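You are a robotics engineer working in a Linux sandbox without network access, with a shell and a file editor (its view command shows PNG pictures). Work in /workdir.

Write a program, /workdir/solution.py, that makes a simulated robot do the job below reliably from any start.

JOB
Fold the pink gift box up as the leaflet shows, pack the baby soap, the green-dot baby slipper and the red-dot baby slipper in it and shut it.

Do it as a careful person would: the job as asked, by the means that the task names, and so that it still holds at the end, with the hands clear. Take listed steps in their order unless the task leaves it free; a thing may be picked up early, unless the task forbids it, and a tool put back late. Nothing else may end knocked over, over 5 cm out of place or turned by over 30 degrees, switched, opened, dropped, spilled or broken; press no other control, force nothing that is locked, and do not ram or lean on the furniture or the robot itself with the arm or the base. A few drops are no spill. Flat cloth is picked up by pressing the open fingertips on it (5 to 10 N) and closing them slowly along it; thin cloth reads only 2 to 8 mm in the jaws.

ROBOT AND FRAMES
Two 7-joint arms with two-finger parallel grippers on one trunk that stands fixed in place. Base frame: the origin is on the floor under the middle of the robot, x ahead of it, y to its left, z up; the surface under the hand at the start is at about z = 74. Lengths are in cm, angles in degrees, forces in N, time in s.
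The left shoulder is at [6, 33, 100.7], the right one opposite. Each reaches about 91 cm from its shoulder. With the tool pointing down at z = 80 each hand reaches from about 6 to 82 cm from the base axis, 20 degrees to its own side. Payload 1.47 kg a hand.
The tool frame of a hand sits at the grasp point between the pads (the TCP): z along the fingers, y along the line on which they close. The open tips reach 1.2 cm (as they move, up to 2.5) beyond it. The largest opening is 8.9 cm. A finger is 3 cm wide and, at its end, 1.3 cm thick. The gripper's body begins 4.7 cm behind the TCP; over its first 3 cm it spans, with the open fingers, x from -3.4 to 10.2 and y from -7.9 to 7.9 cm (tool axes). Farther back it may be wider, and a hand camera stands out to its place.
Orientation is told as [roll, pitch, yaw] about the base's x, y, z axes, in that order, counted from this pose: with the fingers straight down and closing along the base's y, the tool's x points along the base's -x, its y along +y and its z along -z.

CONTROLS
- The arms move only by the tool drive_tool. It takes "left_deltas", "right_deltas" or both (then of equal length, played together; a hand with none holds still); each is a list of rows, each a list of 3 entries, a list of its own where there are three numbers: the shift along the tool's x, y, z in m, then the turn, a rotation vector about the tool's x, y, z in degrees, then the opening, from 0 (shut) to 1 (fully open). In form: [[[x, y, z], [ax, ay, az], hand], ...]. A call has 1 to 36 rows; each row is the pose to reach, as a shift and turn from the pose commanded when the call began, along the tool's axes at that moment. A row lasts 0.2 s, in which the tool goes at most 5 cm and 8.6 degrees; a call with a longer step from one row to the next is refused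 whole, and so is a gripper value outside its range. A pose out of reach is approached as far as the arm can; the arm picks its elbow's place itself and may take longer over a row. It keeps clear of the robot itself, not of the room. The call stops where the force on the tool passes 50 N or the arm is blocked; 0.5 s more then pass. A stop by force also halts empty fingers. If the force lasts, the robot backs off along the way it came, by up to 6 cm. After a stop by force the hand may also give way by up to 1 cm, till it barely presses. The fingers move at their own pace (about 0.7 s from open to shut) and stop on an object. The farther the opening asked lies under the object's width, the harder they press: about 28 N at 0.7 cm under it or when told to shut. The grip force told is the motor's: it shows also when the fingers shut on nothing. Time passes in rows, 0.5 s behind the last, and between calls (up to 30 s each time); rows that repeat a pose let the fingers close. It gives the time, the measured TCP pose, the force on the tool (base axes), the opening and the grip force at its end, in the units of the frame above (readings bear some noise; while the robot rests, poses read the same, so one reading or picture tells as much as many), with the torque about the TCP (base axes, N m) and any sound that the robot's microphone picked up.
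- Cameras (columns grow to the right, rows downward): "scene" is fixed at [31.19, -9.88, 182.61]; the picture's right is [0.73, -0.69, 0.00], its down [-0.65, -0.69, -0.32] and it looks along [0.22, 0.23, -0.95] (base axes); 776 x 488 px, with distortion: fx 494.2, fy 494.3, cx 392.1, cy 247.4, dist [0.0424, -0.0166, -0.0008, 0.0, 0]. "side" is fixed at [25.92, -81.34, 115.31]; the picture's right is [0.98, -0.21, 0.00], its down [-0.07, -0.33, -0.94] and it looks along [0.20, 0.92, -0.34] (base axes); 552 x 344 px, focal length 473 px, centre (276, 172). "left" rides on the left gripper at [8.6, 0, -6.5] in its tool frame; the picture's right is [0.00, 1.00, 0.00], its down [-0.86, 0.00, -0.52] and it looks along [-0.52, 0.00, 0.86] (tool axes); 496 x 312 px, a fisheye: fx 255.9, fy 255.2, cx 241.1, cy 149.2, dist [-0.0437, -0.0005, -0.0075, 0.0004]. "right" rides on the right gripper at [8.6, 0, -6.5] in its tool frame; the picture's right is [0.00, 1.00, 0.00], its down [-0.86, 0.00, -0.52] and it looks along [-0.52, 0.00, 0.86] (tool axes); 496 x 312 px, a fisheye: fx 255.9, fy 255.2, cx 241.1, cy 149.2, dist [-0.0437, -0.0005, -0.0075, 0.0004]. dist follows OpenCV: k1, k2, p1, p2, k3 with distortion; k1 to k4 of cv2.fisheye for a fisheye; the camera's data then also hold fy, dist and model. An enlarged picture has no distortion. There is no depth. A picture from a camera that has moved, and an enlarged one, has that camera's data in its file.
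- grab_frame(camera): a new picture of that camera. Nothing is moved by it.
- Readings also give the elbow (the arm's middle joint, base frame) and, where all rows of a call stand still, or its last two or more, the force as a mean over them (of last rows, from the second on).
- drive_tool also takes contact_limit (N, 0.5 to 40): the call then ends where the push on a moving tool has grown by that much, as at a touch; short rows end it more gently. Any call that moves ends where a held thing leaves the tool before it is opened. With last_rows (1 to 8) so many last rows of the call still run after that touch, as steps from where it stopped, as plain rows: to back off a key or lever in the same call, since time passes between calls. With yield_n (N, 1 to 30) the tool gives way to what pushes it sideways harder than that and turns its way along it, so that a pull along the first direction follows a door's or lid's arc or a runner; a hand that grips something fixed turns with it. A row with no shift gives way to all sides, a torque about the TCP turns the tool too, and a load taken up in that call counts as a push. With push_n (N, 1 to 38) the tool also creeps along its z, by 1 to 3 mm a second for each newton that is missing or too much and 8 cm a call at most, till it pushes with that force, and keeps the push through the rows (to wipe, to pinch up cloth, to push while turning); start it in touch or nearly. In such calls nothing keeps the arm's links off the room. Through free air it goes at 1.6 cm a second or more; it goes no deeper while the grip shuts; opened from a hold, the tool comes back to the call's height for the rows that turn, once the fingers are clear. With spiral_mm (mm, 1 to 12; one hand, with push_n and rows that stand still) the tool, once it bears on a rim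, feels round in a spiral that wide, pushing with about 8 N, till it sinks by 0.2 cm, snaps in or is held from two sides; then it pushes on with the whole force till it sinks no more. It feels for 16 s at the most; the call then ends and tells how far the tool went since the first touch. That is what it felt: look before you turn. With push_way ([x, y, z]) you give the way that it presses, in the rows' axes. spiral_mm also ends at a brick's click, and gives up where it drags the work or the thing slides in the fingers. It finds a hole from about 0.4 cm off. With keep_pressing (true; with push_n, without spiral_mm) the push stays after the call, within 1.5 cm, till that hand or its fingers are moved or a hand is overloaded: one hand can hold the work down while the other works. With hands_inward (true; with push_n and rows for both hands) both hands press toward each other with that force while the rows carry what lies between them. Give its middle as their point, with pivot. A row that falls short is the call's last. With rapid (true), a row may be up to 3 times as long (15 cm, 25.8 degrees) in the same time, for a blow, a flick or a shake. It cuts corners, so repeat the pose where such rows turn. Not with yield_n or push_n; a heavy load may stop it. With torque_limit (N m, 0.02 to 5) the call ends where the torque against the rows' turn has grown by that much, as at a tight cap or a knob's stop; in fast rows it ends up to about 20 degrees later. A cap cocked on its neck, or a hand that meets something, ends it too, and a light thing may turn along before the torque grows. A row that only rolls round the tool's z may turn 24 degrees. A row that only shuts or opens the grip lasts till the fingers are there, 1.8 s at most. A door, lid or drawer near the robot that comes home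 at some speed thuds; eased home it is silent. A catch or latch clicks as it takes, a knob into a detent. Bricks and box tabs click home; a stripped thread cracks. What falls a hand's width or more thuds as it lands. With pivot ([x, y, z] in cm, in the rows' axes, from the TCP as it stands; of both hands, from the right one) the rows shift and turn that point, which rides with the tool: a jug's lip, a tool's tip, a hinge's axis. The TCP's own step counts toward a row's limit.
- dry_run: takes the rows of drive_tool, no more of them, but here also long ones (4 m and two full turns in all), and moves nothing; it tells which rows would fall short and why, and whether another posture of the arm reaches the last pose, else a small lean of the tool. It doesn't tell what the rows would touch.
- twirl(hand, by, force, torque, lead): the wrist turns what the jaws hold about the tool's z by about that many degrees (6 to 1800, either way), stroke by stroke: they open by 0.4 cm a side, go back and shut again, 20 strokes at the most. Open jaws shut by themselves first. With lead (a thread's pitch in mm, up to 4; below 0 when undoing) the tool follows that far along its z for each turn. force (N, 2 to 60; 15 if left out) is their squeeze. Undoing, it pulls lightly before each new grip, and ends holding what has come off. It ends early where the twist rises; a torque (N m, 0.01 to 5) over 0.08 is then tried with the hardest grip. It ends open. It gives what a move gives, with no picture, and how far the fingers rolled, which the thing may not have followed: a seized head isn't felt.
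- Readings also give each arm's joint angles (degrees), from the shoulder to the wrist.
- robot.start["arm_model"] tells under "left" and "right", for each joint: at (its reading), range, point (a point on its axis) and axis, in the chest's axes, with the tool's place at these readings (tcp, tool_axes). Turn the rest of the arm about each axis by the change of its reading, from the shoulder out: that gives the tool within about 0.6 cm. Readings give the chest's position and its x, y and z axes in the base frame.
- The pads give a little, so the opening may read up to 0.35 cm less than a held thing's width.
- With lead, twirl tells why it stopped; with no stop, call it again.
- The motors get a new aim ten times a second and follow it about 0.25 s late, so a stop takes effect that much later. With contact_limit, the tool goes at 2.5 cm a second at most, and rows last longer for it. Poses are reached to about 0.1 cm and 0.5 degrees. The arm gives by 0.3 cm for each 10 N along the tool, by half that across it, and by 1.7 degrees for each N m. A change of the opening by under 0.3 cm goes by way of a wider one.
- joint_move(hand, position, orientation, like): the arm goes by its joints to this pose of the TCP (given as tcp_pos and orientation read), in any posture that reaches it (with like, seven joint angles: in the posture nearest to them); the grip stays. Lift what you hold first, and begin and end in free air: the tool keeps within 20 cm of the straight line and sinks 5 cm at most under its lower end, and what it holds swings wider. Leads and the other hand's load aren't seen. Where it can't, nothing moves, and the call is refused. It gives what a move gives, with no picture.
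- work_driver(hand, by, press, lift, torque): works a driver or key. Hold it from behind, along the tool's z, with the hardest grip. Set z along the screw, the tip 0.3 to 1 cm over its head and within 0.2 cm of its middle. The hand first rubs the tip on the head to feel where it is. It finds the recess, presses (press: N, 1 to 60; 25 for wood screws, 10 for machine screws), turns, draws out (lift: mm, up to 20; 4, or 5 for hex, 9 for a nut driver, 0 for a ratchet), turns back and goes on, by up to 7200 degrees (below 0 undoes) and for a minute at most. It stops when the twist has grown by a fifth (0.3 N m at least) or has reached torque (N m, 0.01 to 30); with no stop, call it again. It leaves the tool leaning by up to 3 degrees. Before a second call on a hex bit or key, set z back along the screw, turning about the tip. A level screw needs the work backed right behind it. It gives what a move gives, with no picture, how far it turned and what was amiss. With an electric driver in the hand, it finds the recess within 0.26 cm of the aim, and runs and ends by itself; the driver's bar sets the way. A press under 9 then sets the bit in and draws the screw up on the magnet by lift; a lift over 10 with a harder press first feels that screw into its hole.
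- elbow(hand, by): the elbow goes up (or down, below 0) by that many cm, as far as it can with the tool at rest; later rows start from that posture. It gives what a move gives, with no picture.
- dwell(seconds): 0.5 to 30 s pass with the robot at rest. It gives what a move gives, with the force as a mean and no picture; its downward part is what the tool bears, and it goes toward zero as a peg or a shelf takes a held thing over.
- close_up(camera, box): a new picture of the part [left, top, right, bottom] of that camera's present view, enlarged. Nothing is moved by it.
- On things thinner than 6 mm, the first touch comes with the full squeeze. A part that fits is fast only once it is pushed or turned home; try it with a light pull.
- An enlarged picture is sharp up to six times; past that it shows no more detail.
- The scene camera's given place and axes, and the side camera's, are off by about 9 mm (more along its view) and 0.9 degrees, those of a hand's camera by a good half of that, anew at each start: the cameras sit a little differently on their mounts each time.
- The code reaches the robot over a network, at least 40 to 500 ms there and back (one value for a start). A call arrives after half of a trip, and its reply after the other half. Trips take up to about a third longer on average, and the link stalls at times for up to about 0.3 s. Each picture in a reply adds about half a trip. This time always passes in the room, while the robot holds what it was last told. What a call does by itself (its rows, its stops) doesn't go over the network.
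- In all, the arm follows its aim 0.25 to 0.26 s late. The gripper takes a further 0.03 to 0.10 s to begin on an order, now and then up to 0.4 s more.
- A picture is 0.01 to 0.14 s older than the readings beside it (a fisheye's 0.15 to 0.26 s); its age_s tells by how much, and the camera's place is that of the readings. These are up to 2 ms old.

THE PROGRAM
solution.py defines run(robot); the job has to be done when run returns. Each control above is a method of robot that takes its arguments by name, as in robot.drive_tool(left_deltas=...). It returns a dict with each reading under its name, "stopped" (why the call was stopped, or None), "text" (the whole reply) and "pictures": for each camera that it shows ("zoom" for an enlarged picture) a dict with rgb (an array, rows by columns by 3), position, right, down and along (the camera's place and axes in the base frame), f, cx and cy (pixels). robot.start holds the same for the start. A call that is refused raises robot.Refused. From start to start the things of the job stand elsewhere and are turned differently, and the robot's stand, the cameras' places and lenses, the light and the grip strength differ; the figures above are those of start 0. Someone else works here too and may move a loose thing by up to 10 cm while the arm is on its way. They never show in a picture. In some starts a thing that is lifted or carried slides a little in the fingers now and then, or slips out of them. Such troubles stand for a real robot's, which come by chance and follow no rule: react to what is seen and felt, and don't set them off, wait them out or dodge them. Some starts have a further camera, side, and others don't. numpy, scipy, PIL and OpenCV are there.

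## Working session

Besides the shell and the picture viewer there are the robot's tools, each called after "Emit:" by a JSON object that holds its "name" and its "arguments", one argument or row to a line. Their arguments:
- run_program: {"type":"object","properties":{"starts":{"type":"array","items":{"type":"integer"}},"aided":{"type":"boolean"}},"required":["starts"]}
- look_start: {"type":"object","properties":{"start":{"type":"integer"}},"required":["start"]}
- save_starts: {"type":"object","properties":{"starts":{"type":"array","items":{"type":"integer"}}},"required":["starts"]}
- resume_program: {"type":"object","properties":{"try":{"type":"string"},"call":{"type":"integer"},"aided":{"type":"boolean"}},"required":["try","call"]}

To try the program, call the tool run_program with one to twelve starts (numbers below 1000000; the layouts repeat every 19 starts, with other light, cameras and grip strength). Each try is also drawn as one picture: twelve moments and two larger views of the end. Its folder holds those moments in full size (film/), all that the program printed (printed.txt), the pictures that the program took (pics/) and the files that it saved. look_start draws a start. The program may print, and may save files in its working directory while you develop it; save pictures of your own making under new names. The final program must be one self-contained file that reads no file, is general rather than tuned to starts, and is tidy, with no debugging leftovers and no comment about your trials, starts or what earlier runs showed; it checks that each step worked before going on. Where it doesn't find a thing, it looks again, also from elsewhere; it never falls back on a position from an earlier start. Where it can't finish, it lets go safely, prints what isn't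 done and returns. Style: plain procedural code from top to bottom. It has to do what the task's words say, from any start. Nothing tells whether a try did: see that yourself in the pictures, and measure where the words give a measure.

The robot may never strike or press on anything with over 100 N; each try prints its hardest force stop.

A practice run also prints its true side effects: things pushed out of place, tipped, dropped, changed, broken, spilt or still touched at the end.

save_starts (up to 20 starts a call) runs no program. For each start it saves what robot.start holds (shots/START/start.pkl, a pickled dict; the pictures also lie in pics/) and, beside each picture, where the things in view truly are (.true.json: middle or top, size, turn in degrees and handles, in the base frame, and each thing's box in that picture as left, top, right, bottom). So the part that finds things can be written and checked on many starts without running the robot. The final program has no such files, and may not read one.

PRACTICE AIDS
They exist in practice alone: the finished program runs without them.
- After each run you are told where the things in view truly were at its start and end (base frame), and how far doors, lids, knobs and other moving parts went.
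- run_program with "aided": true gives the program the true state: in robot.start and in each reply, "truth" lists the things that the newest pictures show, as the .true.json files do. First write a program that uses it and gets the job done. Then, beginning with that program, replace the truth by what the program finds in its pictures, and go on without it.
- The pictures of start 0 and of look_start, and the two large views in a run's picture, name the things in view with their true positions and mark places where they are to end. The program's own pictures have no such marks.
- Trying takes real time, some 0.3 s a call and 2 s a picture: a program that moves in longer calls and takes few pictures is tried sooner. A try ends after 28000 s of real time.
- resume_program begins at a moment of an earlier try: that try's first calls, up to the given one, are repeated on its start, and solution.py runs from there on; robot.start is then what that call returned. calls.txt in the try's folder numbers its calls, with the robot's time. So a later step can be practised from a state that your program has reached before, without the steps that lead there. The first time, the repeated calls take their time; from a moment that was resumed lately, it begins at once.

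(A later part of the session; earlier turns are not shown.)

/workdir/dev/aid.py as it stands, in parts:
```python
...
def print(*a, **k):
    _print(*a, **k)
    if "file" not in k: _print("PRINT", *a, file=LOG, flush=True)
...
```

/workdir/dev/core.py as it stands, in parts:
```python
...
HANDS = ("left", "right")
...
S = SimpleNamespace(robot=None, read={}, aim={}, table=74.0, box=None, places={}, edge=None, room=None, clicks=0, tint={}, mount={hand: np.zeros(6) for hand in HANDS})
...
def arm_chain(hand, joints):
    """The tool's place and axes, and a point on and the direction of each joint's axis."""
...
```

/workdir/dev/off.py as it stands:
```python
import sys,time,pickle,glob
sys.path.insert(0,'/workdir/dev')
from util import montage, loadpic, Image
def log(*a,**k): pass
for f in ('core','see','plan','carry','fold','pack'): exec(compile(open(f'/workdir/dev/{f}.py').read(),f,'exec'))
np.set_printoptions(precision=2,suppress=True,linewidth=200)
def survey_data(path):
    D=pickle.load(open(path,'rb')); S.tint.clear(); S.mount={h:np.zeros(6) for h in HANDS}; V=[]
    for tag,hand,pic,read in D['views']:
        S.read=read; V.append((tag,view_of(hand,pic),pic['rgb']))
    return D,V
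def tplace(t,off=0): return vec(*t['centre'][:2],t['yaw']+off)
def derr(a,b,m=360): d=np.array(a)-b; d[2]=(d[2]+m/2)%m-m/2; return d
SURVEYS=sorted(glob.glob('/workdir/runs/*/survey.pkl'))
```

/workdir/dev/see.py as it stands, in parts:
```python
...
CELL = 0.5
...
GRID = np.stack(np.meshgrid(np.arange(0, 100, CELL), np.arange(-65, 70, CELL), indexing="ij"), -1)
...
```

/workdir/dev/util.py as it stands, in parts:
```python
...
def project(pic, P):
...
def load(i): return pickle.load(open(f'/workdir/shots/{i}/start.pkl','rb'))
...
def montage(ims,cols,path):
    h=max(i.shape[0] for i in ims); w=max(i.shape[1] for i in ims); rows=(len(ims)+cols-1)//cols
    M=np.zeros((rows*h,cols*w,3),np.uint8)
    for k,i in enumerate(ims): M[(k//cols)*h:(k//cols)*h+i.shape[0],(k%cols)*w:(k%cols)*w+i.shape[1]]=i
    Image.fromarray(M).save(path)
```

Emit:
{"name": "run_program", "arguments": {
  "starts": [3,1,12],
  "aided": true
}}

```text
start 3: the program ran to its end; ended at 445 s after 205 calls; force stops 1, the hardest at 50 N; side effects: none; picture: runs/068_start3/film.png
truly, at the start (base frame, cm): pink gift box middle [51.9, -2.0, 74.1], turned 124.0 degrees; baby soap middle [72.6, 30.2, 75.2], turned 13.0 degrees; pink gift box inside top [51.6, -2.2, 74.3], turned 124.0 degrees; green-dot baby slipper middle [55.2, 37.7, 75.6], turned 163.0 degrees; red-dot baby slipper middle [52.5, -24.6, 75.6], turned 83.0 degrees; pink gift box back wall middle [44.3, -7.2, 74.1], turned to -0.0 degrees (shut 90.0, open 0.0); pink gift box lid middle [36.8, -12.3, 74.1], turned to -0.0 degrees (shut 90.0, open 0.0); pink gift box left back ear middle [51.9, -18.0, 74.1], turned to 0.0 degrees (shut 90.0, open 0.0); pink gift box left lid wing middle [43.5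, -22.2, 74.1], turned to 0.0 degrees (shut 90.0, open 0.0); pink gift box left outer wall middle [59.7, -13.5, 74.1], turned to 0.0 degrees (shut 90.0, open 0.0); pink gift box tuck flap middle [29.7, -17.2, 74.1], turned to -0.0 degrees (shut 90.0, open 0.0); pink gift box right back ear middle [36.9, 3.8, 74.1], turned to 0.0 degrees (shut 90.0, open 0.0); pink gift box right lid wing middle [30.0, -2.5, 74.1], turned to 0.0 degrees (shut 90.0, open 0.0); pink gift box left wall top middle [61.7, -16.3, 74.1], turned to 0.0 degrees (shut 90.0, open 0.0); pink gift box left inner wall middle [63.5, -19.0, 74.1], turned to 0.0 degrees (shut 90.0, open 0.0); pink gift box front wall middle [59.5, 3.2, 74.1], turned to 0.0 degrees (shut 90.0, open 0.0)
truly, at the end (base frame, cm): pink gift box middle [46.1, 10.9, 74.1], turned -97.0 degrees; baby soap middle [72.6, 30.2, 75.2], turned 13.0 degrees; pink gift box inside top [46.5, 10.8, 74.3], turned -97.0 degrees; green-dot baby slipper middle [61.5, 41.9, 75.6], turned -121.0 degrees; red-dot baby slipper middle [52.5, -24.6, 75.6], turned 83.0 degrees; small left-foot black cat slipper middle [48.8, -36.1, 77.0], turned 94.0 degrees; pink gift box left outer wall middle [47.7, 24.7, 74.2], turned to 0.0 degrees (shut 90.0, open 0.0); pink gift box left wall top middle [48.1, 28.0, 74.2], turned to 0.0 degrees (shut 90.0, open 0.0); pink gift box left back ear middle [56.7, 23.0, 74.2], turned to 0.9 degrees (shut 90.0, open 0.0); pink gift box left inner wall middle [48.5, 31.4, 74.2], turned to -0.0 degrees (shut 90.0, open 0.0); pink gift box left front ear middle [38.7, 25.1, 74.2], turned to 0.3 degrees (shut 90.0, open 0.0); pink gift box back wall middle [55.3, 9.8, 74.2], turned to -0.0 degrees (shut 90.0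, open 0.0); pink gift box left lid wing middle [65.7, 20.6, 74.2], turned to 1.1 degrees (shut 90.0, open 0.0); pink gift box right inner wall middle [43.7, -9.6, 74.2], turned to 0.0 degrees (shut 90.0, open 0.0); pink gift box front wall middle [37.0, 12.0, 74.2], turned to 0.2 degrees (shut 90.0, open 0.0); small right-foot pink mule middle [48.8, -45.8, 76.5], turned -95.0 degrees
truly, parts that move: pink gift box back wall turns from 90 (shut) to 0 (open) degrees: -0 at the start, -0.1 to -0 on the way, -0 at the end; pink gift box lid turns from 90 (shut) to 0 (open) degrees: -0 at the start, -0 to -0 on the way, -0 at the end; pink gift box left back ear turns from 90 (shut) to 0 (open) degrees: 0 at the start, 0 to 1.1 on the way, 0.9 at the end; pink gift box left lid wing turns from 90 (shut) to 0 (open) degrees: 0 at the start, 0 to 1.2 on the way, 1.1 at the end; pink gift box left outer wall turns from 90 (shut) to 0 (open) degrees: 0 at the start, 0 to 0.2 on the way, 0 at the end; pink gift box tuck flap turns from 90 (shut) to 0 (open) degrees: -0 at the start, -0 to 0.4 on the way, 0.4 at the end; pink gift box right back ear turns from 90 (shut) to 0 (open) degrees: 0 at the start, 0 to 1.4 on the way, 0 at the end; pink gift box right lid wing turns from 90 (shut) to 0 (open) degrees: 0 at the start, 0 to 1.4 on the way, 1.3 at the end
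Trying again, as the blank could not be slid: stopped in row 9 (right hand): the force on the tool passed its limit at 50 N (the readings are from after the stop); the commanded pose is now the measured one.

start 1: the program ran to its end; ended at 417 s after 190 calls; force stops 0; side effects: none; picture: runs/068_start1/film.png
truly, at the start (base frame, cm): pink gift box middle [45.7, -9.4, 74.1], turned 5.0 degrees; baby soap middle [52.4, 27.1, 75.2], turned 67.0 degrees; pink gift box inside top [45.7, -9.0, 74.3], turned 5.0 degrees; green-dot baby slipper middle [26.1, 21.5, 75.6], turned 121.0 degrees; red-dot baby slipper middle [37.4, -32.0, 75.6], turned 85.0 degrees; pink gift box tuck flap middle [43.5, 17.5, 74.1], turned to -0.0 degrees (shut 90.0, open 0.0); pink gift box lid middle [44.2, 8.8, 74.1], turned to -0.0 degrees (shut 90.0, open 0.0); pink gift box left lid wing middle [32.3, 7.9, 74.1], turned to 0.0 degrees (shut 90.0, open 0.0); pink gift box front wall middle [46.5, -18.5, 74.1], turned to 0.0 degrees (shut 90.0, open 0.0); pink gift box left front ear middle [33.3, -19.5, 74.1], turned to -0.0 degrees (shut 90.0, open 0.0); pink gift box right lid wing middle [56.1, 9.9, 74.1], turned to 0.0 degrees (shut 90.0, open 0.0); pink gift box back wall middle [44.9, -0.2, 74.1], turned to -0.0 degrees (shut 90.0, open 0.0); pink gift box left outer wall middle [31.9, -10.5, 74.1], turned to 0.0 degrees (shut 90.0, open 0.0); pink gift box left wall top middle [28.5, -10.8, 74.1], turned to 0.0 degrees (shut 90.0, open 0.0); pink gift box left back ear middle [31.8, -1.4, 74.1], turned to 0.0 degrees (shut 90.0, open 0.0); pink gift box left inner wall middle [25.2, -11.1, 74.1], turned to 0.0 degrees (shut 90.0, open 0.0)
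truly, at the end (base frame, cm): pink gift box middle [39.2, -3.0, 74.1], turned -87.0 degrees; baby soap middle [35.7, 38.1, 75.2], turned -150.0 degrees; pink gift box inside top [39.6, -3.0, 74.3], turned -87.0 degrees; green-dot baby slipper middle [26.1, 21.5, 75.6], turned 121.0 degrees; red-dot baby slipper middle [37.4, -32.0, 75.6], turned 85.0 degrees; pink gift box right back ear middle [48.8, -15.8, 74.2], turned to 0.3 degrees (shut 90.0, open 0.0); pink gift box right wall top middle [39.9, -20.3, 74.2], turned to 0.0 degrees (shut 90.0, open 0.0); pink gift box right outer wall middle [39.8, -16.9, 74.1], turned to 0.0 degrees (shut 90.0, open 0.0); pink gift box left back ear middle [47.6, 10.6, 74.1], turned to -0.0 degrees (shut 90.0, open 0.0); pink gift box right inner wall middle [40.1, -23.6, 74.2], turned to 0.0 degrees (shut 90.0, open 0.0); pink gift box left inner wall middle [38.2, 17.6, 74.2], turned to 0.0 degrees (shut 90.0, open 0.0); pink gift box left wall top middle [38.4, 14.3, 74.2], turned to 0.0 degrees (shut 90.0, open 0.0); pink gift box right lid wing middle [58.0, -14.2, 74.2], turned to 0.5 degrees (shut 90.0, open 0.0); pink gift box left outer wall middle [38.5, 10.9, 74.2], turned to 0.0 degrees (shut 90.0, open 0.0); pink gift box left lid wing middle [57.0, 9.7, 74.2], turned to 0.5 degrees (shut 90.0, open 0.0); pink gift box back wall middle [48.4, -2.6, 74.1], turned to 0.0 degrees (shut 90.0, open 0.0)
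truly, parts that move: pink gift box tuck flap turns from 90 (shut) to 0 (open) degrees: -0 at the start, -0 to 0.1 on the way, 0.1 at the end; pink gift box lid turns from 90 (shut) to 0 (open) degrees: -0 at the start, -0 to 0.1 on the way, 0 at the end; pink gift box left lid wing turns from 90 (shut) to 0 (open) degrees: 0 at the start, 0 to 0.5 on the way, 0.5 at the end; pink gift box front wall turns from 90 (shut) to 0 (open) degrees: 0 at the start, 0 to 0.2 on the way, 0.2 at the end; pink gift box left front ear turns from 90 (shut) to 0 (open) degrees: -0 at the start, -0 to -0 on the way, 0 at the end; pink gift box right lid wing turns from 90 (shut) to 0 (open) degrees: 0 at the start, 0 to 0.5 on the way, 0.5 at the end; pink gift box back wall turns from 90 (shut) to 0 (open) degrees: -0 at the start, -0.1 to -0 on the way, 0 at the end; pink gift box left outer wall turns from 90 (shut) to 0 (open) degrees: 0 at the start, 0 to 0.1 on the way, 0 at the end

start 12: the program ran to its end; ended at 183 s after 100 calls; force stops 0; side effects: none; picture: runs/068_start12/film.png
truly, at the start (base frame, cm): pink gift box middle [37.9, -3.3, 74.1], turned -63.0 degrees; baby soap middle [33.5, 28.5, 75.2], turned -159.0 degrees; pink gift box inside top [38.2, -3.1, 74.3], turned -63.0 degrees; green-dot baby slipper middle [47.7, 29.6, 75.6], turned -46.0 degrees; red-dot baby slipper middle [35.4, -33.5, 75.6], turned -86.0 degrees; pink gift box right outer wall middle [44.2, -15.6, 74.1], turned to 0.0 degrees (shut 90.0, open 0.0); pink gift box right wall top middle [45.7, -18.6, 74.1], turned to 0.0 degrees (shut 90.0, open 0.0); pink gift box right back ear middle [52.0, -10.9, 74.1], turned to 0.0 degrees (shut 90.0, open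 0.0); pink gift box right inner wall middle [47.3, -21.6, 74.1], turned to 0.0 degrees (shut 90.0, open 0.0); pink gift box right front ear middle [35.8, -19.2, 74.1], turned to -0.0 degrees (shut 90.0, open 0.0); pink gift box back wall middle [46.1, 0.9, 74.1], turned to -0.0 degrees (shut 90.0, open 0.0); pink gift box left back ear middle [39.9, 12.7, 74.1], turned to 0.0 degrees (shut 90.0, open 0.0); pink gift box left lid wing middle [48.8, 15.8, 74.1], turned to 0.0 degrees (shut 90.0, open 0.0); pink gift box front wall middle [29.7, -7.4, 74.1], turned to 0.0 degrees (shut 90.0, open 0.0); pink gift box right lid wing middle [59.7, -5.5, 74.1], turned to 0.0 degrees (shut 90.0, open 0.0); pink gift box left inner wall middle [28.5, 15.1, 74.1], turned to 0.0 degrees (shut 90.0, open 0.0)
truly, at the end (base frame, cm): pink gift box middle [37.1, 1.0, 74.2], turned -83.0 degrees; baby soap middle [33.9, 37.4, 75.2], turned -150.0 degrees; pink gift box inside top [37.5, 1.1, 74.3], turned -83.0 degrees; green-dot baby slipper middle [53.8, 39.5, 75.6], turned -92.0 degrees; red-dot baby slipper middle [35.4, -33.5, 75.6], turned -86.0 degrees; pink gift box left lid wing middle [53.9, 15.0, 74.2], turned to 0.1 degrees (shut 90.0, open 0.0); pink gift box left back ear middle [44.6, 15.2, 74.2], turned to -0.0 degrees (shut 90.0, open 0.0); pink gift box right inner wall middle [39.4, -19.5, 74.2], turned to 0.0 degrees (shut 90.0, open 0.0); gift box leaflet middle [77.4, 19.3, 87.3], turned -82.0 degrees; pink gift box right back ear middle [47.6, -11.1, 74.2], turned to 0.1 degrees (shut 90.0, open 0.0); pink gift box right wall top middle [39.1, -16.1, 74.2], turned to 0.0 degrees (shut 90.0, open 0.0); pink gift box left inner wall middle [34.7, 21.5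, 74.2], turned to -0.0 degrees (shut 90.0, open 0.0); pink gift box left wall top middle [35.1, 18.2, 74.2], turned to -0.0 degrees (shut 90.0, open 0.0); pink gift box right outer wall middle [38.7, -12.8, 74.2], turned to 0.1 degrees (shut 90.0, open 0.0); pink gift box right lid wing middle [56.7, -8.7, 74.2], turned to 0.1 degrees (shut 90.0, open 0.0); pink gift box left outer wall middle [35.5, 14.8, 74.2], turned to 0.0 degrees (shut 90.0, open 0.0)
truly, parts that move: pink gift box right outer wall turns from 90 (shut) to 0 (open) degrees: 0 at the start, 0 to 0.1 on the way, 0.1 at the end; pink gift box right wall top turns from 90 (shut) to 0 (open) degrees: 0 at the start, 0 to 0 on the way, 0 at the end; pink gift box right back ear turns from 90 (shut) to 0 (open) degrees: 0 at the start, 0 to 0.1 on the way, 0.1 at the end; pink gift box right inner wall turns from 90 (shut) to 0 (open) degrees: 0 at the start, 0 to 0 on the way, 0 at the end; pink gift box right front ear turns from 90 (shut) to 0 (open) degrees: -0 at the start, -0 to -0 on the way, 0 at the end; pink gift box back wall turns from 90 (shut) to 0 (open) degrees: -0 at the start, -0 to -0 on the way, -0 at the end; pink gift box left back ear turns from 90 (shut) to 0 (open) degrees: 0 at the start, 0 to 0 on the way, -0 at the end; pink gift box left lid wing turns from 90 (shut) to 0 (open) degrees: 0 at the start, 0 to 0.1 on the way, 0.1 at the end
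Trying again, as the left hand was stopped: stopped in row 6 (left hand): the arm was blocked (forearm on something outside); the commanded pose is now the measured one.
```

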